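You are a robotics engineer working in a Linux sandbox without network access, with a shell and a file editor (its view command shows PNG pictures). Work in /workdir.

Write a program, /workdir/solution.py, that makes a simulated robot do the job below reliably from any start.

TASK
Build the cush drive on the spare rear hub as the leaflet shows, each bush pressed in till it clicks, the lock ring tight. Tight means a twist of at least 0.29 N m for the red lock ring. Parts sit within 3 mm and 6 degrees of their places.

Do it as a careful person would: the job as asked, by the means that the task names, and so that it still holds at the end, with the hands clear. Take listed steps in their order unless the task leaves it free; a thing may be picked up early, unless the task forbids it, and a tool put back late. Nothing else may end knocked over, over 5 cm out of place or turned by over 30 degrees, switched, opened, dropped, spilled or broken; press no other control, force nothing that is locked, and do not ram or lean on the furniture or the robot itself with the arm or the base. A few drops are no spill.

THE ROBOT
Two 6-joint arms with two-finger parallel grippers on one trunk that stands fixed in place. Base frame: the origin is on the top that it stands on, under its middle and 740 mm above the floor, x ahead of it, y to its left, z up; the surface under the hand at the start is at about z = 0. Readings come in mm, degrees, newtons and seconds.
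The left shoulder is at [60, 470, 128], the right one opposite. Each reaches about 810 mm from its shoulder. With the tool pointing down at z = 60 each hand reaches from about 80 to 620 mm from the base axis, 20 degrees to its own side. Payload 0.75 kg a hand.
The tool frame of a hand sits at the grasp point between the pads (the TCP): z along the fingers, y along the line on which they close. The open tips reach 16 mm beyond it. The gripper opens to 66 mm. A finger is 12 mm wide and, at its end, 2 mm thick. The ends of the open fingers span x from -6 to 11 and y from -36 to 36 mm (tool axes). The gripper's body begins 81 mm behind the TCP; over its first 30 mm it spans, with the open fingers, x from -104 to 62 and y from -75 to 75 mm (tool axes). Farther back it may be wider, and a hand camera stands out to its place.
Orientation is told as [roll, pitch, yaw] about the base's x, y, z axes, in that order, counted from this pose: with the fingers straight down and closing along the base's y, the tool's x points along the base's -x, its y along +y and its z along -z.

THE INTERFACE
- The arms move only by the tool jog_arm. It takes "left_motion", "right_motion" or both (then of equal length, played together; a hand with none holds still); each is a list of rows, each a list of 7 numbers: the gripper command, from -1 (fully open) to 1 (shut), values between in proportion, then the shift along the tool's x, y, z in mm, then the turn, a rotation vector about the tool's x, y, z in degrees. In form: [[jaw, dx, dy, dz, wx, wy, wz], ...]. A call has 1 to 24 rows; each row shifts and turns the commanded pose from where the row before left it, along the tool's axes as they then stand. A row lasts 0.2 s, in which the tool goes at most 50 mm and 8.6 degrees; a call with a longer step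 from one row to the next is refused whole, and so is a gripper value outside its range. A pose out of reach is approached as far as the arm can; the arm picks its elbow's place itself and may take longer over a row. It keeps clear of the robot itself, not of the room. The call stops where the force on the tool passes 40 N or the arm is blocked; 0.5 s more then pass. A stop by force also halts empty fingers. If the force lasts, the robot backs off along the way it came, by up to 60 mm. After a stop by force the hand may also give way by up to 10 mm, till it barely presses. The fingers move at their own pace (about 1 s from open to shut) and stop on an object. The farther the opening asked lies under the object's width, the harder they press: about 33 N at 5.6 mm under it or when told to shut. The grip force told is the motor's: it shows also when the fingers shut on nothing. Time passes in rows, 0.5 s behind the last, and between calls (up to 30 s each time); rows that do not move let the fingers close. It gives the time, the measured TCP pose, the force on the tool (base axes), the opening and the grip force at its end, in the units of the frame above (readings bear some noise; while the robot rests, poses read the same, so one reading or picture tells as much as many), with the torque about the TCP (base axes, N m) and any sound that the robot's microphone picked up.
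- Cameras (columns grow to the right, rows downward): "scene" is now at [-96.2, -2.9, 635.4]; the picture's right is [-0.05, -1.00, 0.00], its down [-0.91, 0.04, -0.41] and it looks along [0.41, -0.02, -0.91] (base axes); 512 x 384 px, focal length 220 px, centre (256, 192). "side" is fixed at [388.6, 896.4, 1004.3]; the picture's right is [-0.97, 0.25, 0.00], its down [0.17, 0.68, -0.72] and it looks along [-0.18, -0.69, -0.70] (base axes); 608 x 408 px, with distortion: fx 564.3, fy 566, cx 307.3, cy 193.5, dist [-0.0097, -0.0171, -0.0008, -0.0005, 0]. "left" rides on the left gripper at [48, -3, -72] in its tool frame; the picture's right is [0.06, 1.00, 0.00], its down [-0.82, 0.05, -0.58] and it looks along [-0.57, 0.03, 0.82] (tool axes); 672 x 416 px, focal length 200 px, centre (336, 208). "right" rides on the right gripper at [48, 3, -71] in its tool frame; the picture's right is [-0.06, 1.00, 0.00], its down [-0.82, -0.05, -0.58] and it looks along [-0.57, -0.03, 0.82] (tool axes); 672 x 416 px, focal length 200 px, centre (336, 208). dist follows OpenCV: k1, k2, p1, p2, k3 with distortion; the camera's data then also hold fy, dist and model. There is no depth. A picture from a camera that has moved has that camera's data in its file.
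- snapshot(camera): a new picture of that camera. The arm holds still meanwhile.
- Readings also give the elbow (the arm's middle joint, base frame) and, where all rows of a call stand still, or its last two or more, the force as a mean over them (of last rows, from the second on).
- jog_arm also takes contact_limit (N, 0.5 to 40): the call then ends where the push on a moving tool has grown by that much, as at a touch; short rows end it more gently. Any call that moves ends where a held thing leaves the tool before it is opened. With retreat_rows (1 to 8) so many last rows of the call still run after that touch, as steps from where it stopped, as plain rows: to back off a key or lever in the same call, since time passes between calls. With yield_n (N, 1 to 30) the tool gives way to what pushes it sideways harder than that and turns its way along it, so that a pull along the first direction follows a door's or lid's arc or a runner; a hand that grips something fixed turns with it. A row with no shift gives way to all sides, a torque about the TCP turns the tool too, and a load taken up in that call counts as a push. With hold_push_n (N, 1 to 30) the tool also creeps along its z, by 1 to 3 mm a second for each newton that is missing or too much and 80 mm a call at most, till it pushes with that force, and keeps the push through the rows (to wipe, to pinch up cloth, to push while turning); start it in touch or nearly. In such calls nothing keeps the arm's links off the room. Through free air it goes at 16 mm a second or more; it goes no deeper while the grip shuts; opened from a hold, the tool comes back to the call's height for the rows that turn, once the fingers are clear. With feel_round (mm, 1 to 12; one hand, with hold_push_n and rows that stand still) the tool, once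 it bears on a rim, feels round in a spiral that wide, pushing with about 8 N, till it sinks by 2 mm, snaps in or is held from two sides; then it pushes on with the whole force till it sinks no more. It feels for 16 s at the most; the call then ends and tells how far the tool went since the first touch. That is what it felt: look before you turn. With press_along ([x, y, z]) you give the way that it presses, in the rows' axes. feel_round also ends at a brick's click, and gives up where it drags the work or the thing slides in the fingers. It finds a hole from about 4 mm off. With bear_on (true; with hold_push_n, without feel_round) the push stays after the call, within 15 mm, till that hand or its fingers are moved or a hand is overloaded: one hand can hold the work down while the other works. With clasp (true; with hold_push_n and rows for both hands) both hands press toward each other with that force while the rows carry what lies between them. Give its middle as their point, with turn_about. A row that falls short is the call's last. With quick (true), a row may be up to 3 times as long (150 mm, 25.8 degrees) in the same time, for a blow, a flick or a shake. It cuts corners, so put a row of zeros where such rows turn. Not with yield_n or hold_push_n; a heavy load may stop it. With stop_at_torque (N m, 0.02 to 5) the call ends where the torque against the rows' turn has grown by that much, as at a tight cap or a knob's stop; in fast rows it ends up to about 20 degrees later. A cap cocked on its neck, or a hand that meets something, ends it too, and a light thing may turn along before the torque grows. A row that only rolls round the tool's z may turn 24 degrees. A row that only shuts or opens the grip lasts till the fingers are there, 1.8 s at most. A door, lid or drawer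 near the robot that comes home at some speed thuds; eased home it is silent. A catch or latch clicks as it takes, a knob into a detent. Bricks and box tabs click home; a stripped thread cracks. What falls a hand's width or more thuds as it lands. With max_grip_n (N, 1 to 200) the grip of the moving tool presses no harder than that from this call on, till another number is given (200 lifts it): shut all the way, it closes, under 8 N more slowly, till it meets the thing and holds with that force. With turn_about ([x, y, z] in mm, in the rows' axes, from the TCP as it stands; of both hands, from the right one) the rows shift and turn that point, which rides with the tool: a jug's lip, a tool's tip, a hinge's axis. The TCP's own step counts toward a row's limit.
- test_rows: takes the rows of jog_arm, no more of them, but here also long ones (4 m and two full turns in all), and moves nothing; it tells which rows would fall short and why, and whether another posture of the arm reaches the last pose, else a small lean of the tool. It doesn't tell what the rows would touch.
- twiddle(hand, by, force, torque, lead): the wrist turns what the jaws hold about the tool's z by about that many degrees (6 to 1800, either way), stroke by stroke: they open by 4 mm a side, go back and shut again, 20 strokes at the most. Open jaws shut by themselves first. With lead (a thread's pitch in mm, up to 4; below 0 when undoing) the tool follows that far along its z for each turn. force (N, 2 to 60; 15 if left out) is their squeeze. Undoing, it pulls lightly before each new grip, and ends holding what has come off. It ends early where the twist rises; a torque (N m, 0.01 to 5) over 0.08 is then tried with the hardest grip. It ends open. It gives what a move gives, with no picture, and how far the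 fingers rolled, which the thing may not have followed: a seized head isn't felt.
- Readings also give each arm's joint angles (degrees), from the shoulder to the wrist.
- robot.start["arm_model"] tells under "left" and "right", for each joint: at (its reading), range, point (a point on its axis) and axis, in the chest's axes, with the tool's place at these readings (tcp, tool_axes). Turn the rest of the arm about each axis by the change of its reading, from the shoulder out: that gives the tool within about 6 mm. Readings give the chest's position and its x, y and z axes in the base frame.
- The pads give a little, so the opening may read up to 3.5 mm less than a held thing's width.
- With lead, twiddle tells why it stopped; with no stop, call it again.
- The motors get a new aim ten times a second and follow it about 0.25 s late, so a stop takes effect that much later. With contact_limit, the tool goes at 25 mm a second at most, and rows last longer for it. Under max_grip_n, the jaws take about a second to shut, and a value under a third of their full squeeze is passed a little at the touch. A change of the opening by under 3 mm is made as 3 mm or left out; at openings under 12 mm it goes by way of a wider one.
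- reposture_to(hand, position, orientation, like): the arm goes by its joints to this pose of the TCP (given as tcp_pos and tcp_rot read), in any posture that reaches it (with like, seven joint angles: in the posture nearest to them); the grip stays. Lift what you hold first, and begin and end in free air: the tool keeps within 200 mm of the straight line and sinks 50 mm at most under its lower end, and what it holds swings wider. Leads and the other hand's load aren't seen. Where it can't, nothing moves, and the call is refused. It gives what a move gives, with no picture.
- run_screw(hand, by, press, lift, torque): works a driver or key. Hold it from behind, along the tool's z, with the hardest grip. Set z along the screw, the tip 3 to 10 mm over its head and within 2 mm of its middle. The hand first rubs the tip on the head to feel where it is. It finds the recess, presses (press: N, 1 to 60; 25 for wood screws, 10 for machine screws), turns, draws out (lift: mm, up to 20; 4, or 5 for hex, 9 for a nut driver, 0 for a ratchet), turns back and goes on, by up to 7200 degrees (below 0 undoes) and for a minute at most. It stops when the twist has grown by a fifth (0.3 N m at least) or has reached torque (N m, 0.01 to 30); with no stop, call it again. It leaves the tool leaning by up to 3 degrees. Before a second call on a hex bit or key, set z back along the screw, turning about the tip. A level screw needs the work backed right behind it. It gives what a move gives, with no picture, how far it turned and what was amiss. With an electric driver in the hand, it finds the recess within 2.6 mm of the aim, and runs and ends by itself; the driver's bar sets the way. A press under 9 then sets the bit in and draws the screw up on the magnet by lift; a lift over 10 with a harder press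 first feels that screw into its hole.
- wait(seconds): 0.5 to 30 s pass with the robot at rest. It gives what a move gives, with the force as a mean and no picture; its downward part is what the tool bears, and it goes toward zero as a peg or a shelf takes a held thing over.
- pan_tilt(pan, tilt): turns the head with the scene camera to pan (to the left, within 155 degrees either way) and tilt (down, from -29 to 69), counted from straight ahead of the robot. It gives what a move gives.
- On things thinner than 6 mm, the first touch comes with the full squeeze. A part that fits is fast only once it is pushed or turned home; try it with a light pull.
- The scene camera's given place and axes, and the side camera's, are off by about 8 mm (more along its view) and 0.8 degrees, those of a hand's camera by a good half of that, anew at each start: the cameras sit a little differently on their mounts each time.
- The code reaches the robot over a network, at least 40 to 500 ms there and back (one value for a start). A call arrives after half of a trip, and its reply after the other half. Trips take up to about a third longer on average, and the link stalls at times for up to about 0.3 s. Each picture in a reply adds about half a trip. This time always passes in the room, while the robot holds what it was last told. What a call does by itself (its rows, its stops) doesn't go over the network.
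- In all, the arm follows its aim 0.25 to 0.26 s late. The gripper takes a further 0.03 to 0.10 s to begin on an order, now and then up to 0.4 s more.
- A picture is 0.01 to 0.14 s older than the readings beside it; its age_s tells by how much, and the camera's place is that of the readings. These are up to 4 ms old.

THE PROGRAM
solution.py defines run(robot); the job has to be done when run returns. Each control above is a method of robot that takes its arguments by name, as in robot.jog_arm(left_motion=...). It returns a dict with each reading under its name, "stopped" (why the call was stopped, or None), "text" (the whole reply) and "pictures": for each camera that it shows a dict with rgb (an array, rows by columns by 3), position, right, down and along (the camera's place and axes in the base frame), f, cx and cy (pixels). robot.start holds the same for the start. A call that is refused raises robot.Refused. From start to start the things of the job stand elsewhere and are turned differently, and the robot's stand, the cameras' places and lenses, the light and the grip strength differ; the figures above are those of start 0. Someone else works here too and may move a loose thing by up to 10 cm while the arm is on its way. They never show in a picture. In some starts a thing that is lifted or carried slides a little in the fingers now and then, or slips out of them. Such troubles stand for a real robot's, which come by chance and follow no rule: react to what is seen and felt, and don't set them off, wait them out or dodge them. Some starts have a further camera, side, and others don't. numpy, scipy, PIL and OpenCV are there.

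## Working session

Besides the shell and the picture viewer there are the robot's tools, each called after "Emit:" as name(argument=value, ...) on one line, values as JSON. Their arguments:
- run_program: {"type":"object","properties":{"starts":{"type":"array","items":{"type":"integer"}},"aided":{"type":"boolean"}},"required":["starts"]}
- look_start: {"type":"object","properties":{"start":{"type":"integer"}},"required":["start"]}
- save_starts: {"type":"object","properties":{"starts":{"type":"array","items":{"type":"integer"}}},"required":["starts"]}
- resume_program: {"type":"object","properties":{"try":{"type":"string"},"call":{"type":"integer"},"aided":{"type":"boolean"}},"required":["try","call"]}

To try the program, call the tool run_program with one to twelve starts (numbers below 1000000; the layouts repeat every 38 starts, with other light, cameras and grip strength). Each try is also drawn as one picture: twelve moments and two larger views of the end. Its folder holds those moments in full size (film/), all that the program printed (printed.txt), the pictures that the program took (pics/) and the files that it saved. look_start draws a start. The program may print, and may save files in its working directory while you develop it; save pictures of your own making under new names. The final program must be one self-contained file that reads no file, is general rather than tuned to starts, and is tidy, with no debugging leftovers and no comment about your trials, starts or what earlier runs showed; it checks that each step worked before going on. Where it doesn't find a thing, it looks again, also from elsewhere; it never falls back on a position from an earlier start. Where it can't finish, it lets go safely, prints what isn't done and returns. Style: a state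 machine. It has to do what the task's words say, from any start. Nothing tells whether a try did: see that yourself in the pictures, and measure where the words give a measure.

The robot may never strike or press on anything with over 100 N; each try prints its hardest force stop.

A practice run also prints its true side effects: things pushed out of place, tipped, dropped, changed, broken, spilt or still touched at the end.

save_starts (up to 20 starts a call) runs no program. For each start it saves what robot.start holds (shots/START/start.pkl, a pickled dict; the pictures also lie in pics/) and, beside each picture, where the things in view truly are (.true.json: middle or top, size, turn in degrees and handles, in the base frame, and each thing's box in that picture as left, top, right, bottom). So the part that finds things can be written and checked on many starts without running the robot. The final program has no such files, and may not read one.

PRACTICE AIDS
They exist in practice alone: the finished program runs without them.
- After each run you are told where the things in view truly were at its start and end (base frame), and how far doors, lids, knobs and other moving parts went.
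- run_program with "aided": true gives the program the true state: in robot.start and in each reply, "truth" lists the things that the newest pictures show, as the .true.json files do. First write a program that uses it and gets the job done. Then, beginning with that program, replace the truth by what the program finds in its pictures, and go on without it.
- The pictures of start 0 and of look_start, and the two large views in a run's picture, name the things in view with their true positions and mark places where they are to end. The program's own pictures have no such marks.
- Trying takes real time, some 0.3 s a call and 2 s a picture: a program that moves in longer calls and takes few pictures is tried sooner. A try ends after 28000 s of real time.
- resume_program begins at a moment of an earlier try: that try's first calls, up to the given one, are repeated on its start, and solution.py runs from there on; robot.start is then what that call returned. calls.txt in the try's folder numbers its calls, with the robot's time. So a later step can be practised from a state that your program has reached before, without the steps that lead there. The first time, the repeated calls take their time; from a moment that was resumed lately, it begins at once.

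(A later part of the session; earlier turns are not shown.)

Emit:
run_program(starts=[104,105,106,107,108,109,110,111,112,113,116,117])

```text
start 104: the program ran to its end; ended at 965 s after 583 calls; force stops 0; side effects: none; picture: runs/057_start104/film.png
truly, at the start (base frame, mm): blue inner spacer middle [432.0, 18.0, 6.0], turned 177.0 degrees; five-pin drive flange middle [374.0, 230.0, 24.0], turned 82.0 degrees; quick-change sprocket middle [371.0, -268.0, 23.0], turned -72.0 degrees; black axle collar middle [24.0, -164.0, 10.0], turned -54.0 degrees; orange cush bush middle [174.0, 324.0, 14.0], turned 32.0 degrees; orange cush bush middle [446.0, 80.0, 14.0], turned -31.0 degrees; orange cush bush middle [364.0, 69.0, 14.0], turned 100.0 degrees; orange cush bush middle [83.0, -98.0, 14.0], turned -80.0 degrees; orange cush bush middle [412.0, -65.0, 14.0], turned 64.0 degrees; red lock ring middle [210.0, -325.0, 7.0], turned 60.0 degrees; black sprocket rest middle [371.0, -268.0, 10.0], turned -82.0 degrees; cush drive leaflet middle [633.0, 12.0, 133.0], turned -91.0 degrees
truly, at the end (base frame, mm): blue inner spacer middle [286.0, -30.0, 84.0], turned 20.0 degrees; five-pin drive flange middle [282.0, -28.0, 97.0], turned 51.0 degrees; quick-change sprocket middle [286.0, -30.0, 101.0], turned 51.0 degrees; black axle collar middle [286.0, -30.0, 130.0], turned -39.0 degrees; orange cush bush middle [250.0, -2.0, 76.0], turned 44.0 degrees; orange cush bush middle [302.0, 13.0, 76.0], turned -58.0 degrees; orange cush bush middle [332.0, -32.0, 76.0], turned 78.0 degrees; orange cush bush middle [247.0, -56.0, 76.0], turned -107.0 degrees; orange cush bush middle [298.0, -75.0, 76.0], turned 151.0 degrees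; red lock ring middle [286.0, -30.0, 111.0], turned 65.0 degrees; black sprocket rest middle [371.0, -268.0, 10.0], turned -81.0 degrees; steel drip pan middle [461.0, -518.0, 10.0], turned -92.0 degrees; steel drip pan middle [500.0, 441.0, 10.0], turned -92.0 degrees; awning hub grease tin middle [515.0, -525.0, 34.0], turned -92.0 degrees; awning contact spray can middle [635.0, -525.0, 107.0], turned -92.0 degrees; awning chain lube can middle [675.0, 434.0, 107.0], turned -92.0 degrees
The cush drive is built.

start 105: the program ran to its end; ended at 649 s after 487 calls; force stops 0; side effects: none; picture: runs/057_start105/film.png
truly, at the start (base frame, mm): blue inner spacer middle [150.0, 166.0, 6.0], turned 22.0 degrees; five-pin drive flange middle [426.0, 240.0, 24.0], turned 88.0 degrees; quick-change sprocket middle [358.0, -326.0, 23.0], turned -93.0 degrees; black axle collar middle [201.0, -281.0, 10.0], turned 100.0 degrees; orange cush bush middle [348.0, 142.0, 14.0], turned 112.0 degrees; orange cush bush middle [237.0, 119.0, 14.0], turned 154.0 degrees; orange cush bush middle [293.0, 275.0, 14.0], turned -18.0 degrees; orange cush bush middle [38.0, 248.0, 14.0], turned -25.0 degrees; orange cush bush middle [133.0, 50.0, 14.0], turned 69.0 degrees; red lock ring middle [172.0, -178.0, 7.0], turned 141.0 degrees; awning hub grease tin middle [465.0, -545.0, 34.0], turned -96.0 degrees; steel drip pan middle [411.0, -534.0, 10.0], turned -96.0 degrees; black sprocket rest middle [358.0, -326.0, 10.0], turned -103.0 degrees; awning contact spray can middle [585.0, -553.0, 107.0], turned -96.0 degrees; steel drip pan middle [514.0, 421.0, 10.0], turned -96.0 degrees
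truly, at the end (base frame, mm): blue inner spacer middle [268.0, -36.0, 84.0], turned 48.0 degrees; five-pin drive flange middle [265.0, -33.0, 97.0], turned 47.0 degrees; quick-change sprocket middle [269.0, -36.0, 101.0], turned -25.0 degrees; black axle collar middle [269.0, -35.0, 130.0], turned 90.0 degrees; orange cush bush middle [228.0, -58.0, 76.0], turned 157.0 degrees; orange cush bush middle [278.0, -81.0, 76.0], turned 168.0 degrees; orange cush bush middle [234.0, -5.0, 76.0], turned -38.0 degrees; orange cush bush middle [287.0, 6.0, 76.0], turned -32.0 degrees; orange cush bush middle [314.0, -40.0, 76.0], turned 136.0 degrees; red lock ring middle [268.0, -36.0, 111.0], turned 131.0 degrees; black sprocket rest middle [358.0, -326.0, 10.0], turned -103.0 degrees; steel drip pan middle [411.0, -534.0, 10.0], turned -96.0 degrees; awning hub grease tin middle [465.0, -545.0, 34.0], turned -96.0 degrees; steel drip pan middle [514.0, 421.0, 10.0], turned -96.0 degrees; awning contact spray can middle [585.0, -553.0, 107.0], turned -96.0 degrees; awning chain lube can middle [688.0, 402.0, 107.0], turned -96.0 degrees
The cush drive is built.

start 106: the program ran to its end; ended at 709 s after 562 calls; force stops 1, the hardest at 40 N; side effects: none; picture: runs/057_start106/film.png
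truly, at the start (base frame, mm): blue inner spacer middle [68.0, 160.0, 6.0], turned 95.0 degrees; five-pin drive flange middle [439.0, 319.0, 24.0], turned -54.0 degrees; quick-change sprocket middle [339.0, -250.0, 23.0], turned -99.0 degrees; black axle collar middle [157.0, -102.0, 10.0], turned -115.0 degrees; orange cush bush middle [152.0, 131.0, 14.0], turned -145.0 degrees; orange cush bush middle [96.0, -55.0, 14.0], turned 72.0 degrees; orange cush bush middle [250.0, 286.0, 14.0], turned 169.0 degrees; orange cush bush middle [95.0, -118.0, 14.0], turned -165.0 degrees; orange cush bush middle [266.0, 363.0, 14.0], turned 3.0 degrees; red lock ring middle [335.0, -119.0, 7.0], turned 63.0 degrees; black sprocket rest middle [339.0, -250.0, 10.0], turned -109.0 degrees; steel drip pan middle [515.0, -456.0, 10.0], turned -85.0 degrees; awning hub grease tin middle [571.0, -456.0, 34.0], turned -85.0 degrees; steel drip pan middle [427.0, 499.0, 10.0], turned -85.0 degrees; awning chain lube can middle [601.0, 516.0, 107.0], turned -85.0 degrees; awning contact spray can middle [690.0, -440.0, 107.0], turned -85.0 degrees
truly, at the end (base frame, mm): blue inner spacer middle [277.0, 4.0, 84.0], turned 78.0 degrees; five-pin drive flange middle [278.0, 8.0, 97.0], turned -13.0 degrees; quick-change sprocket middle [277.0, 3.0, 101.0], turned 131.0 degrees; black axle collar middle [277.0, 4.0, 130.0], turned -108.0 degrees; orange cush bush middle [242.0, -27.0, 76.0], turned 138.0 degrees; orange cush bush middle [323.0, 8.0, 76.0], turned -4.0 degrees; orange cush bush middle [287.0, 48.0, 76.0], turned 121.0 degrees; orange cush bush middle [295.0, -39.0, 76.0], turned -150.0 degrees; orange cush bush middle [237.0, 27.0, 76.0], turned -22.0 degrees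; red lock ring middle [277.0, 3.0, 111.0], turned 15.0 degrees; steel drip pan middle [427.0, 499.0, 10.0], turned -85.0 degrees; black sprocket rest middle [339.0, -249.0, 10.0], turned -109.0 degrees; steel drip pan middle [515.0, -456.0, 10.0], turned -85.0 degrees; awning chain lube can middle [601.0, 516.0, 107.0], turned -85.0 degrees; awning hub grease tin middle [571.0, -456.0, 34.0], turned -85.0 degrees; awning contact spray can middle [690.0, -440.0, 107.0], turned -85.0 degrees
The cush drive is built.

start 107: the program ran to its end; ended at 671 s after 530 calls; force stops 0; side effects: none; picture: runs/057_start107/film.png
truly, at the start (base frame, mm): blue inner spacer middle [481.0, 264.0, 6.0], turned -97.0 degrees; five-pin drive flange middle [403.0, 154.0, 24.0], turned -168.0 degrees; quick-change sprocket middle [329.0, -241.0, 23.0], turned -88.0 degrees; black axle collar middle [147.0, -61.0, 10.0], turned 73.0 degrees; orange cush bush middle [294.0, 130.0, 14.0], turned -51.0 degrees; orange cush bush middle [266.0, 186.0, 14.0], turned -58.0 degrees; orange cush bush middle [395.0, 49.0, 14.0], turned 61.0 degrees; orange cush bush middle [154.0, 46.0, 14.0], turned 14.0 degrees; orange cush bush middle [106.0, 174.0, 14.0], turned 147.0 degrees; red lock ring middle [453.0, -25.0, 7.0], turned 75.0 degrees; steel drip pan middle [517.0, -528.0, 10.0], turned -86.0 degrees; black sprocket rest middle [329.0, -241.0, 10.0], turned -98.0 degrees; awning hub grease tin middle [572.0, -529.0, 34.0], turned -86.0 degrees; steel drip pan middle [451.0, 430.0, 10.0], turned -86.0 degrees; cush drive leaflet middle [635.0, -48.0, 133.0], turned -82.0 degrees; awning contact spray can middle [692.0, -516.0, 107.0], turned -86.0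 degrees
truly, at the end (base frame, mm): blue inner spacer middle [290.0, -62.0, 84.0], turned -139.0 degrees; five-pin drive flange middle [291.0, -67.0, 97.0], turned -159.0 degrees; quick-change sprocket middle [290.0, -62.0, 101.0], turned -87.0 degrees; black axle collar middle [290.0, -63.0, 130.0], turned 129.0 degrees; orange cush bush middle [255.0, -92.0, 76.0], turned -58.0 degrees; orange cush bush middle [301.0, -18.0, 76.0], turned -132.0 degrees; orange cush bush middle [307.0, -105.0, 76.0], turned -88.0 degrees; orange cush bush middle [336.0, -60.0, 76.0], turned 102.0 degrees; orange cush bush middle [251.0, -38.0, 76.0], turned 174.0 degrees; red lock ring middle [290.0, -63.0, 111.0], turned 72.0 degrees; steel drip pan middle [451.0, 430.0, 10.0], turned -86.0 degrees; black sprocket rest middle [329.0, -241.0, 10.0], turned -98.0 degrees; steel drip pan middle [517.0, -528.0, 10.0], turned -86.0 degrees; awning chain lube can middle [626.0, 442.0, 107.0], turned -86.0 degrees; awning hub grease tin middle [572.0, -529.0, 34.0], turned -86.0 degrees; awning contact spray can middle [692.0, -516.0, 107.0], turned -86.0 degrees
The cush drive is built.

start 108: the program ran to its end; ended at 833 s after 583 calls; force stops 0; side effects: none; picture: runs/057_start108/film.png
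truly, at the start (base frame, mm): blue inner spacer middle [263.0, 95.0, 6.0], turned 156.0 degrees; five-pin drive flange middle [384.0, 103.0, 24.0], turned 49.0 degrees; quick-change sprocket middle [374.0, -232.0, 23.0], turned -61.0 degrees; black axle collar middle [184.0, -260.0, 10.0], turned 56.0 degrees; orange cush bush middle [254.0, 156.0, 14.0], turned -8.0 degrees; orange cush bush middle [443.0, -47.0, 14.0], turned 44.0 degrees; orange cush bush middle [127.0, 163.0, 14.0], turned -6.0 degrees; orange cush bush middle [93.0, -40.0, 14.0], turned -41.0 degrees; orange cush bush middle [132.0, -113.0, 14.0], turned 82.0 degrees; red lock ring middle [139.0, -185.0, 7.0], turned 86.0 degrees; black sprocket rest middle [374.0, -232.0, 10.0], turned -71.0 degrees; cush drive leaflet middle [620.0, -106.0, 133.0], turned -85.0 degrees
truly, at the end (base frame, mm): blue inner spacer middle [272.0, -71.0, 84.0], turned 175.0 degrees; five-pin drive flange middle [268.0, -68.0, 97.0], turned 57.0 degrees; quick-change sprocket middle [272.0, -71.0, 101.0], turned -15.0 degrees; black axle collar middle [272.0, -71.0, 130.0], turned 60.0 degrees; orange cush bush middle [233.0, -46.0, 76.0], turned 19.0 degrees; orange cush bush middle [289.0, -113.0, 76.0], turned 73.0 degrees; orange cush bush middle [283.0, -26.0, 76.0], turned -22.0 degrees; orange cush bush middle [318.0, -68.0, 76.0], turned 116.0 degrees; orange cush bush middle [237.0, -100.0, 76.0], turned 46.0 degrees; red lock ring middle [272.0, -71.0, 111.0], turned 82.0 degrees; steel drip pan middle [433.0, 422.0, 10.0], turned -86.0 degrees; black sprocket rest middle [374.0, -232.0, 10.0], turned -71.0 degrees; steel drip pan middle [500.0, -536.0, 10.0], turned -86.0 degrees; awning chain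 lube can middle [608.0, 434.0, 107.0], turned -86.0 degrees; awning hub grease tin middle [555.0, -537.0, 34.0], turned -86.0 degrees; awning contact spray can middle [674.0, -524.0, 107.0], turned -86.0 degrees
The cush drive is built.

start 109: the program ran to its end; ended at 707 s after 581 calls; force stops 0; side effects: none; picture: runs/057_start109/film.png
truly, at the start (base frame, mm): blue inner spacer middle [346.0, 131.0, 6.0], turned -107.0 degrees; five-pin drive flange middle [196.0, 246.0, 24.0], turned 176.0 degrees; quick-change sprocket middle [328.0, -197.0, 23.0], turned -94.0 degrees; black axle collar middle [170.0, -211.0, 10.0], turned 74.0 degrees; orange cush bush middle [469.0, 59.0, 14.0], turned -152.0 degrees; orange cush bush middle [194.0, 152.0, 14.0], turned -31.0 degrees; orange cush bush middle [476.0, 225.0, 14.0], turned -108.0 degrees; orange cush bush middle [494.0, -2.0, 14.0], turned 166.0 degrees; orange cush bush middle [181.0, 341.0, 14.0], turned 9.0 degrees; red lock ring middle [144.0, -113.0, 7.0], turned -25.0 degrees; black sprocket rest middle [328.0, -197.0, 10.0], turned -104.0 degrees; cush drive leaflet middle [637.0, 6.0, 133.0], turned -92.0 degrees
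truly, at the end (base frame, mm): blue inner spacer middle [288.0, -4.0, 84.0], turned -85.0 degrees; five-pin drive flange middle [289.0, -8.0, 97.0], turned -166.0 degrees; quick-change sprocket middle [288.0, -4.0, 101.0], turned -166.0 degrees; black axle collar middle [287.0, -5.0, 130.0], turned -12.0 degrees; orange cush bush middle [299.0, -49.0, 76.0], turned 173.0 degrees; orange cush bush middle [249.0, -29.0, 76.0], turned 61.0 degrees; orange cush bush middle [304.0, 39.0, 76.0], turned -145.0 degrees; orange cush bush middle [334.0, -7.0, 76.0], turned 110.0 degrees; orange cush bush middle [252.0, 25.0, 76.0], turned 14.0 degrees; red lock ring middle [288.0, -4.0, 111.0], turned -154.0 degrees; steel drip pan middle [455.0, -494.0, 10.0], turned -93.0 degrees; awning hub grease tin middle [510.0, -502.0, 34.0], turned -93.0 degrees; black sprocket rest middle [328.0, -197.0, 10.0], turned -104.0 degrees; steel drip pan middle [509.0, 464.0, 10.0], turned -93.0 degrees; awning contact spray can middle [630.0, -504.0, 107.0], turned -93.0 degrees; awning chain lube can middle [684.0, 454.0, 107.0], turned -93.0 degrees
The cush drive is built.

start 110: the program ran to its end; ended at 746 s after 612 calls; force stops 0; side effects: none; picture: runs/057_start110/film.png
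truly, at the start (base frame, mm): blue inner spacer middle [399.0, -86.0, 6.0], turned -169.0 degrees; five-pin drive flange middle [423.0, 97.0, 24.0], turned 111.0 degrees; quick-change sprocket middle [352.0, -346.0, 23.0], turned -77.0 degrees; black axle collar middle [164.0, -58.0, 10.0], turned -179.0 degrees; orange cush bush middle [202.0, 226.0, 14.0], turned 152.0 degrees; orange cush bush middle [274.0, 62.0, 14.0], turned 164.0 degrees; orange cush bush middle [96.0, -69.0, 14.0], turned -48.0 degrees; orange cush bush middle [127.0, -163.0, 14.0], turned -42.0 degrees; orange cush bush middle [197.0, 103.0, 14.0], turned -93.0 degrees; red lock ring middle [148.0, -281.0, 7.0], turned -4.0 degrees; black sprocket rest middle [352.0, -346.0, 10.0], turned -87.0 degrees; cush drive leaflet middle [623.0, -74.0, 133.0], turned -91.0 degrees
truly, at the end (base frame, mm): blue inner spacer middle [287.0, -90.0, 84.0], turned 10.0 degrees; five-pin drive flange middle [283.0, -87.0, 97.0], turned 53.0 degrees; quick-change sprocket middle [287.0, -90.0, 101.0], turned -19.0 degrees; black axle collar middle [287.0, -90.0, 130.0], turned 140.0 degrees; orange cush bush middle [250.0, -63.0, 76.0], turned 139.0 degrees; orange cush bush middle [301.0, -46.0, 76.0], turned 26.0 degrees; orange cush bush middle [333.0, -90.0, 76.0], turned 9.0 degrees; orange cush bush middle [249.0, -117.0, 76.0], turned -65.0 degrees; orange cush bush middle [301.0, -134.0, 76.0], turned -89.0 degrees; red lock ring middle [287.0, -90.0, 111.0], turned -44.0 degrees; black sprocket rest middle [352.0, -346.0, 10.0], turned -87.0 degrees; steel drip pan middle [486.0, 388.0, 10.0], turned -91.0 degrees; steel drip pan middle [477.0, -572.0, 10.0], turned -91.0 degrees; awning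 hub grease tin middle [532.0, -577.0, 34.0], turned -91.0 degrees; awning chain lube can middle [661.0, 386.0, 107.0], turned -91.0 degrees; awning contact spray can middle [652.0, -574.0, 107.0], turned -91.0 degrees
The cush drive is built.

start 111: the program ran to its end; ended at 804 s after 522 calls; force stops 0; side effects: none; picture: runs/057_start111/film.png
truly, at the start (base frame, mm): blue inner spacer middle [202.0, 213.0, 6.0], turned 32.0 degrees; five-pin drive flange middle [326.0, 259.0, 24.0], turned -53.0 degrees; quick-change sprocket middle [364.0, -252.0, 23.0], turned -87.0 degrees; black axle collar middle [218.0, -320.0, 10.0], turned 126.0 degrees; orange cush bush middle [75.0, 127.0, 14.0], turned 71.0 degrees; orange cush bush middle [116.0, 274.0, 14.0], turned 78.0 degrees; orange cush bush middle [270.0, 142.0, 14.0], turned 97.0 degrees; orange cush bush middle [90.0, 4.0, 14.0], turned -49.0 degrees; orange cush bush middle [444.0, 24.0, 14.0], turned 95.0 degrees; red lock ring middle [202.0, -185.0, 7.0], turned 41.0 degrees; black sprocket rest middle [364.0, -252.0, 10.0], turned -97.0 degrees; cush drive leaflet middle [587.0, 43.0, 133.0], turned -87.0 degrees; steel drip pan middle [409.0, 484.0, 10.0], turned -86.0 degrees
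truly, at the end (base frame, mm): blue inner spacer middle [249.0, -9.0, 84.0], turned 111.0 degrees; five-pin drive flange middle [246.0, -12.0, 97.0], turned 129.0 degrees; quick-change sprocket middle [249.0, -9.0, 101.0], turned 57.0 degrees; black axle collar middle [249.0, -9.0, 130.0], turned 140.0 degrees; orange cush bush middle [295.0, -6.0, 76.0], turned -4.0 degrees; orange cush bush middle [210.0, 15.0, 76.0], turned 123.0 degrees; orange cush bush middle [260.0, 35.0, 76.0], turned 57.0 degrees; orange cush bush middle [266.0, -52.0, 76.0], turned 18.0 degrees; orange cush bush middle [214.0, -39.0, 76.0], turned -25.0 degrees; red lock ring middle [249.0, -9.0, 111.0], turned 172.0 degrees; steel drip pan middle [409.0, 484.0, 10.0], turned -86.0 degrees; black sprocket rest middle [364.0, -252.0, 10.0], turned -97.0 degrees; steel drip pan middle [478.0, -474.0, 10.0], turned -86.0 degrees; awning hub grease tin middle [533.0, -475.0, 34.0], turned -86.0 degrees; awning chain lube can middle [584.0, 496.0, 107.0], turned -86.0 degrees; awning contact spray can middle [652.0, -461.0, 107.0], turned -86.0 degrees
The cush drive is built.

start 112: the program ran to its end; ended at 967 s after 594 calls; force stops 0; side effects: none; picture: runs/057_start112/film.png
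truly, at the start (base frame, mm): blue inner spacer middle [430.0, -48.0, 6.0], turned -82.0 degrees; five-pin drive flange middle [448.0, 163.0, 24.0], turned -21.0 degrees; quick-change sprocket middle [358.0, -261.0, 23.0], turned -105.0 degrees; black axle collar middle [186.0, -179.0, 10.0], turned 46.0 degrees; orange cush bush middle [247.0, 194.0, 14.0], turned 9.0 degrees; orange cush bush middle [423.0, 300.0, 14.0], turned 99.0 degrees; orange cush bush middle [179.0, 261.0, 14.0], turned -110.0 degrees; orange cush bush middle [298.0, 285.0, 14.0], turned 178.0 degrees; orange cush bush middle [428.0, 21.0, 14.0], turned 77.0 degrees; red lock ring middle [444.0, -124.0, 7.0], turned 162.0 degrees; black sprocket rest middle [358.0, -261.0, 10.0], turned -115.0 degrees; cush drive leaflet middle [615.0, -82.0, 133.0], turned -96.0 degrees
truly, at the end (base frame, mm): blue inner spacer middle [280.0, -26.0, 84.0], turned -131.0 degrees; five-pin drive flange middle [282.0, -22.0, 97.0], turned -25.0 degrees; quick-change sprocket middle [280.0, -26.0, 101.0], turned -25.0 degrees; black axle collar middle [280.0, -26.0, 130.0], turned 46.0 degrees; orange cush bush middle [326.0, -31.0, 76.0], turned -160.0 degrees; orange cush bush middle [246.0, 5.0, 76.0], turned 68.0 degrees; orange cush bush middle [240.0, -49.0, 76.0], turned -36.0 degrees; orange cush bush middle [299.0, 16.0, 76.0], turned 125.0 degrees; orange cush bush middle [289.0, -71.0, 76.0], turned 79.0 degrees; red lock ring middle [280.0, -26.0, 111.0], turned 105.0 degrees; black sprocket rest middle [359.0, -261.0, 10.0], turned -116.0 degrees; steel drip pan middle [423.0, -524.0, 10.0], turned -96.0 degrees; awning hub grease tin middle [477.0, -535.0, 34.0], turned -96.0 degrees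; steel drip pan middle [525.0, 431.0, 10.0], turned -96.0 degrees; awning contact spray can middle [597.0, -542.0, 107.0], turned -96.0 degrees; awning chain lube can middle [699.0, 412.0, 107.0], turned -96.0 degrees
The cush drive is built.

start 113: the program ran to its end; ended at 695 s after 535 calls; force stops 0; side effects: none; picture: runs/057_start113/film.png
truly, at the start (base frame, mm): blue inner spacer middle [222.0, 124.0, 6.0], turned 159.0 degrees; five-pin drive flange middle [505.0, 130.0, 24.0], turned 103.0 degrees; quick-change sprocket middle [339.0, -284.0, 23.0], turned -85.0 degrees; black axle collar middle [84.0, -263.0, 10.0], turned 169.0 degrees; orange cush bush middle [148.0, -143.0, 14.0], turned 86.0 degrees; orange cush bush middle [427.0, -89.0, 14.0], turned -123.0 degrees; orange cush bush middle [94.0, 47.0, 14.0], turned 39.0 degrees; orange cush bush middle [439.0, 16.0, 14.0], turned 100.0 degrees; orange cush bush middle [190.0, 204.0, 14.0], turned -93.0 degrees; red lock ring middle [139.0, -24.0, 7.0], turned 12.0 degrees; black sprocket rest middle [339.0, -284.0, 10.0], turned -95.0 degrees; cush drive leaflet middle [627.0, -189.0, 133.0], turned -91.0 degrees
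truly, at the end (base frame, mm): blue inner spacer middle [276.0, -83.0, 84.0], turned 159.0 degrees; five-pin drive flange middle [272.0, -81.0, 97.0], turned 55.0 degrees; quick-change sprocket middle [276.0, -83.0, 101.0], turned -17.0 degrees; black axle collar middle [276.0, -83.0, 130.0], turned 156.0 degrees; orange cush bush middle [239.0, -111.0, 76.0], turned 75.0 degrees; orange cush bush middle [291.0, -127.0, 76.0], turned -65.0 degrees; orange cush bush middle [322.0, -82.0, 76.0], turned 144.0 degrees; orange cush bush middle [238.0, -57.0, 76.0], turned -92.0 degrees; red lock ring middle [276.0, -83.0, 111.0], turned 80.0 degrees; black sprocket rest middle [340.0, -284.0, 10.0], turned -95.0 degrees; steel drip pan middle [460.0, 401.0, 10.0], turned -89.0 degrees; steel drip pan middle [481.0, -559.0, 10.0], turned -89.0 degrees; awning hub grease tin middle [536.0, -563.0, 34.0], turned -89.0 degrees; awning chain lube can middle [635.0, 405.0, 107.0], turned -89.0 degrees; awning contact spray can middle [656.0, -555.0, 107.0], turned -89.0 degrees; cush drive leaflet middle [627.0, -189.0, 133.0], turned -91.0 degrees
The cush drive is built.

start 116: the program ran to its end; ended at 571 s after 487 calls; force stops 0; side effects: none; picture: runs/057_start116/film.png
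truly, at the start (base frame, mm): blue inner spacer middle [80.0, 73.0, 6.0], turned 12.0 degrees; five-pin drive flange middle [399.0, 189.0, 24.0], turned 153.0 degrees; quick-change sprocket middle [340.0, -277.0, 23.0], turned -90.0 degrees; black axle collar middle [185.0, -137.0, 10.0], turned 124.0 degrees; orange cush bush middle [254.0, 302.0, 14.0], turned 14.0 degrees; orange cush bush middle [205.0, 205.0, 14.0], turned 179.0 degrees; orange cush bush middle [366.0, 324.0, 14.0], turned 58.0 degrees; orange cush bush middle [114.0, 8.0, 14.0], turned 60.0 degrees; orange cush bush middle [488.0, 50.0, 14.0], turned 106.0 degrees; red lock ring middle [474.0, -58.0, 7.0], turned 145.0 degrees; steel drip pan middle [473.0, -494.0, 10.0], turned -91.0 degrees; awning hub grease tin middle [528.0, -501.0, 34.0], turned -91.0 degrees; black sprocket rest middle [340.0, -277.0, 10.0], turned -100.0 degrees; awning contact spray can middle [648.0, -498.0, 107.0], turned -91.0 degrees
truly, at the end (base frame, mm): blue inner spacer middle [289.0, -10.0, 84.0], turned 7.0 degrees; five-pin drive flange middle [285.0, -13.0, 97.0], turned 124.0 degrees; quick-change sprocket middle [288.0, -10.0, 101.0], turned 124.0 degrees; black axle collar middle [289.0, -10.0, 130.0], turned 124.0 degrees; orange cush bush middle [304.0, 33.0, 76.0], turned -29.0 degrees; orange cush bush middle [251.0, -37.0, 76.0], turned -81.0 degrees; orange cush bush middle [252.0, 17.0, 76.0], turned 51.0 degrees; orange cush bush middle [302.0, -54.0, 76.0], turned 126.0 degrees; orange cush bush middle [334.0, -11.0, 76.0], turned 136.0 degrees; red lock ring middle [288.0, -10.0, 111.0], turned -160.0 degrees; black sprocket rest middle [340.0, -277.0, 10.0], turned -100.0 degrees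; steel drip pan middle [473.0, -494.0, 10.0], turned -91.0 degrees; steel drip pan middle [494.0, 465.0, 10.0], turned -91.0 degrees; awning hub grease tin middle [528.0, -501.0, 34.0], turned -91.0 degrees; awning contact spray can middle [648.0, -498.0, 107.0], turned -91.0 degrees; awning chain lube can middle [669.0, 462.0, 107.0], turned -91.0 degrees
The cush drive is built.

start 117: the program ran to its end; ended at 667 s after 531 calls; force stops 0; side effects: none; picture: runs/057_start117/film.png
truly, at the start (base frame, mm): blue inner spacer middle [207.0, 269.0, 6.0], turned -51.0 degrees; five-pin drive flange middle [331.0, 186.0, 24.0], turned -95.0 degrees; quick-change sprocket middle [360.0, -312.0, 23.0], turned -91.0 degrees; black axle collar middle [78.0, -147.0, 10.0], turned 96.0 degrees; orange cush bush middle [465.0, 228.0, 14.0], turned -144.0 degrees; orange cush bush middle [35.0, 200.0, 14.0], turned 163.0 degrees; orange cush bush middle [409.0, 73.0, 14.0], turned -149.0 degrees; orange cush bush middle [128.0, 72.0, 14.0], turned 16.0 degrees; orange cush bush middle [213.0, 165.0, 14.0], turned -37.0 degrees; red lock ring middle [473.0, -30.0, 7.0], turned 22.0 degrees; black sprocket rest middle [360.0, -312.0, 10.0], turned -101.0 degrees; cush drive leaflet middle [639.0, 19.0, 133.0], turned -95.0 degrees; steel drip pan middle [521.0, 430.0, 10.0], turned -96.0 degrees
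truly, at the end (base frame, mm): blue inner spacer middle [281.0, -29.0, 84.0], turned -88.0 degrees; five-pin drive flange middle [285.0, -30.0, 97.0], turned -96.0 degrees; quick-change sprocket middle [281.0, -29.0, 101.0], turned 48.0 degrees; black axle collar middle [281.0, -29.0, 130.0], turned 78.0 degrees; orange cush bush middle [246.0, 1.0, 76.0], turned -126.0 degrees; orange cush bush middle [299.0, 13.0, 76.0], turned 150.0 degrees; orange cush bush middle [326.0, -34.0, 76.0], turned 145.0 degrees; orange cush bush middle [291.0, -74.0, 76.0], turned 35.0 degrees; orange cush bush middle [241.0, -53.0, 76.0], turned 38.0 degrees; red lock ring middle [281.0, -29.0, 111.0], turned -9.0 degrees; black sprocket rest middle [360.0, -312.0, 10.0], turned -101.0 degrees; steel drip pan middle [428.0, -526.0, 10.0], turned -96.0 degrees; awning hub grease tin middle [483.0, -536.0, 34.0], turned -96.0 degrees; steel drip pan middle [521.0, 430.0, 10.0], turned -96.0 degrees; awning contact spray can middle [603.0, -543.0, 107.0], turned -96.0 degrees; awning chain lube can middle [695.0, 413.0, 107.0], turned -96.0 degrees
The cush drive is built.
```

```bash
cd /workdir; for d in runs/057_*; do echo "$d scene: $(ls $d/pics | grep -c scene.png) pics: $(ls $d/pics | grep -c png)"; done; ls runs/057_start106; head -5 runs/057_start106/calls.txt | cut -c1-300; grep -n -i -E "stop|force" runs/057_start106/calls.txt | grep -v stop_at_torque | head; ls runs/057_start113/pics | grep png | tr '\n' ' '; cat mont.py
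```

```text
runs/057_start104 scene: 3 pics: 78
runs/057_start105 scene: 2 pics: 68
runs/057_start106 scene: 3 pics: 77
runs/057_start107 scene: 3 pics: 73
runs/057_start108 scene: 2 pics: 74
runs/057_start109 scene: 3 pics: 80
runs/057_start110 scene: 2 pics: 84
runs/057_start111 scene: 3 pics: 70
runs/057_start112 scene: 2 pics: 78
runs/057_start113 scene: 2 pics: 70
runs/057_start116 scene: 2 pics: 68
runs/057_start117 scene: 2 pics: 71
calls.txt
film
film.png
pics
printed.txt
solution.py
1 1.4 s jog_arm
2 2.6 s jog_arm
3 3.7 s pan_tilt
4 4.7 s wait
5 4.8 s snapshot
000_left.png 000_right.png 000_scene.png 000_side.png 006_scene.png 012_left.png 018_left.png 024_left.png 030_left.png 036_left.png 042_left.png 052_right.png 058_right.png 064_right.png 070_right.png 076_right.png 082_right.png 094_left.png 099_left.png 107_left.png 112_left.png 128_left.png 138_right.png 142_right.png 150_right.png 156_right.png 171_right.png 179_right.png 183_right.png 191_right.png 199_right.png 215_right.png 235_right.png 239_right.png 246_right.png 252_right.png 268_right.png 290_left.png 294_left.png 306_left.png 311_left.png 318_left.png 323_left.png 338_left.png 347_right.png 354_right.png 361_right.png 366_right.png 378_right.png 386_left.png 394_left.png 401_left.png 406_left.png 427_left.png 435_right.png 443_right.png 450_right.png 455_right.png 470_right.png 475_right.png 479_right.png 486_right.png 491_right.png 504_right.png 547_right.png 552_right.png 557_right.png 564_right.png 569_right.png 580_right.png import sys,cv2,numpy as np
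# mont.py out cols scale files...
out=sys.argv[1];cols=int(sys.argv[2]);sc=float(sys.argv[3]);fs=sys.argv[4:]
ims=[cv2.imread(f) for f in fs]
ims=[cv2.resize(i,None,fx=sc,fy=sc,interpolation=cv2.INTER_CUBIC if sc>1 else cv2.INTER_AREA) for i in ims]
h=max(i.shape[0] for i in ims);w=max(i.shape[1] for i in ims)
rows=(len(ims)+cols-1)//cols
M=np.zeros((rows*h,cols*w,3),np.uint8)
for k,i in enumerate(ims):
    r,c=divmod(k,cols);M[r*h:r*h+i.shape[0],c*w:c*w+i.shape[1]]=i
    cv2.putText(M,'/'.join(fs[k].split('/')[-3:])[-40:],(c*w+3,r*h+12),cv2.FONT_HERSHEY_SIMPLEX,0.4,(0,255,255),1)
cv2.imwrite(out,M)
```

```bash
cd /workdir; for s in 104 106 107 109 111; do echo $s $(ls runs/057_start$s/pics | grep png | grep -B4 -A3 scene | tail -8 | tr '\n' ' '); done; P=runs/057_start113/pics; python3 mont.py pics/m113.png 2 1 $P/338_left.png $P/378_right.png $P/427_left.png $P/580_right.png; cat runs/057_start106/printed.txt
```

```text
104 452_left.png 461_right.png 468_right.png 475_right.png 485_scene.png 490_right.png 497_right.png 504_right.png
106 166_left.png 172_left.png 176_left.png 183_left.png 197_scene.png 202_left.png 207_left.png 213_left.png
107 070_right.png 076_right.png 082_right.png 094_left.png 100_scene.png 106_left.png 110_left.png 118_left.png
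109 488_right.png 494_right.png 498_right.png 505_right.png 515_scene.png 521_right.png 528_right.png 535_right.png
111 070_right.png 076_right.png 082_right.png 094_left.png 100_scene.png 106_left.png 110_left.png 118_left.png
The cush drive is built.
```

View /workdir/pics/m113.png

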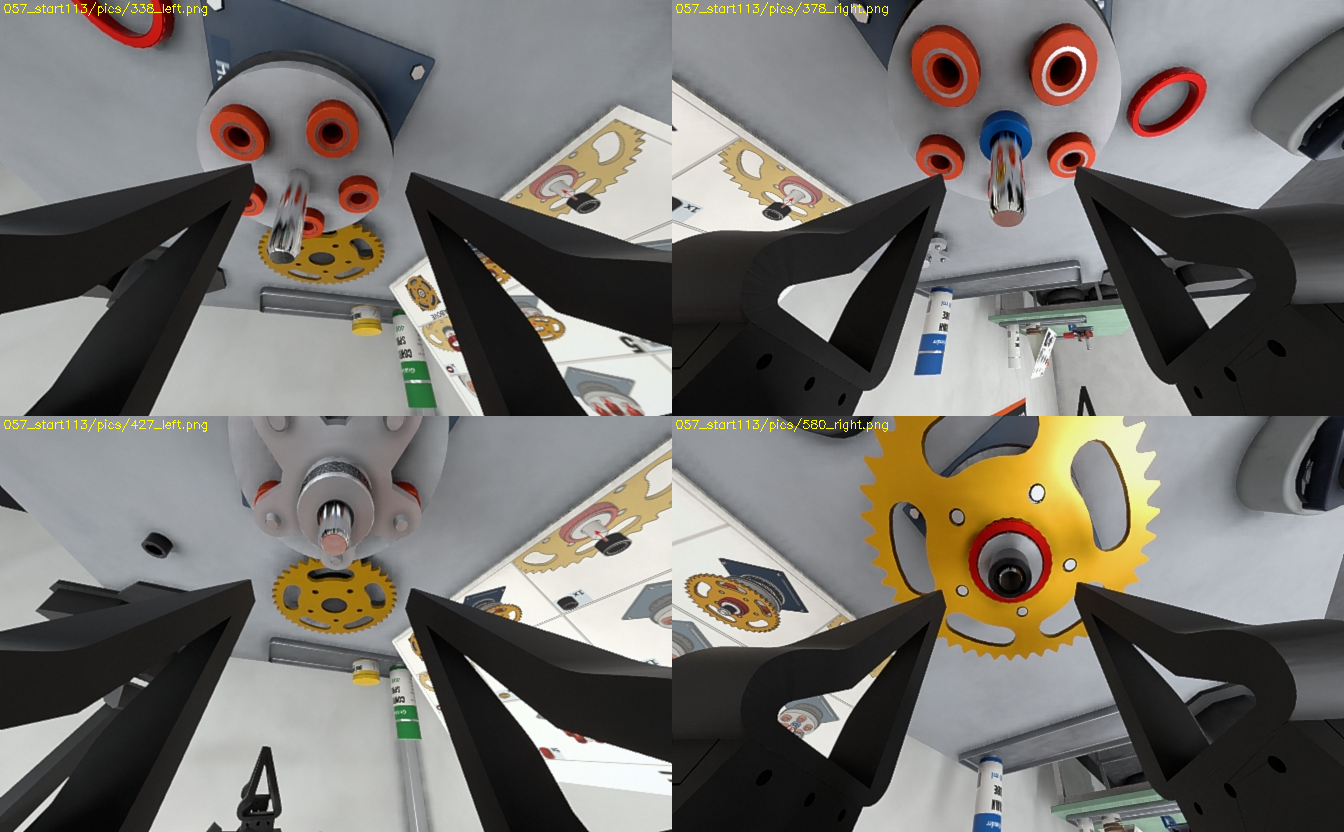

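```bash
cd /workdir; A=runs/057_start104/pics; B=runs/057_start106/pics; C=runs/057_start109/pics; ls $B | grep png | sed -n 17,45p | tr '\n' ' '; python3 mont.py pics/m057.png 4 0.6 $A/468_right.png $A/475_right.png $A/485_scene.png $A/490_right.png $B/176_left.png $B/183_left.png $B/197_scene.png $B/202_left.png $C/498_right.png $C/505_right.png $C/515_scene.png $C/521_right.png runs/057_start107/pics/006_scene.png runs/057_start107/pics/100_scene.png runs/057_start111/pics/006_scene.png runs/057_start111/pics/100_scene.png
```

```text
081_right.png 093_left.png 097_left.png 105_left.png 111_left.png 127_left.png 133_left.png 137_left.png 145_left.png 151_left.png 166_left.png 172_left.png 176_left.png 183_left.png 197_scene.png 202_left.png 207_left.png 213_left.png 217_left.png 224_left.png 238_left.png 243_left.png 250_left.png 255_left.png 271_left.png 292_right.png 296_right.png 304_right.png 311_right.png 
```

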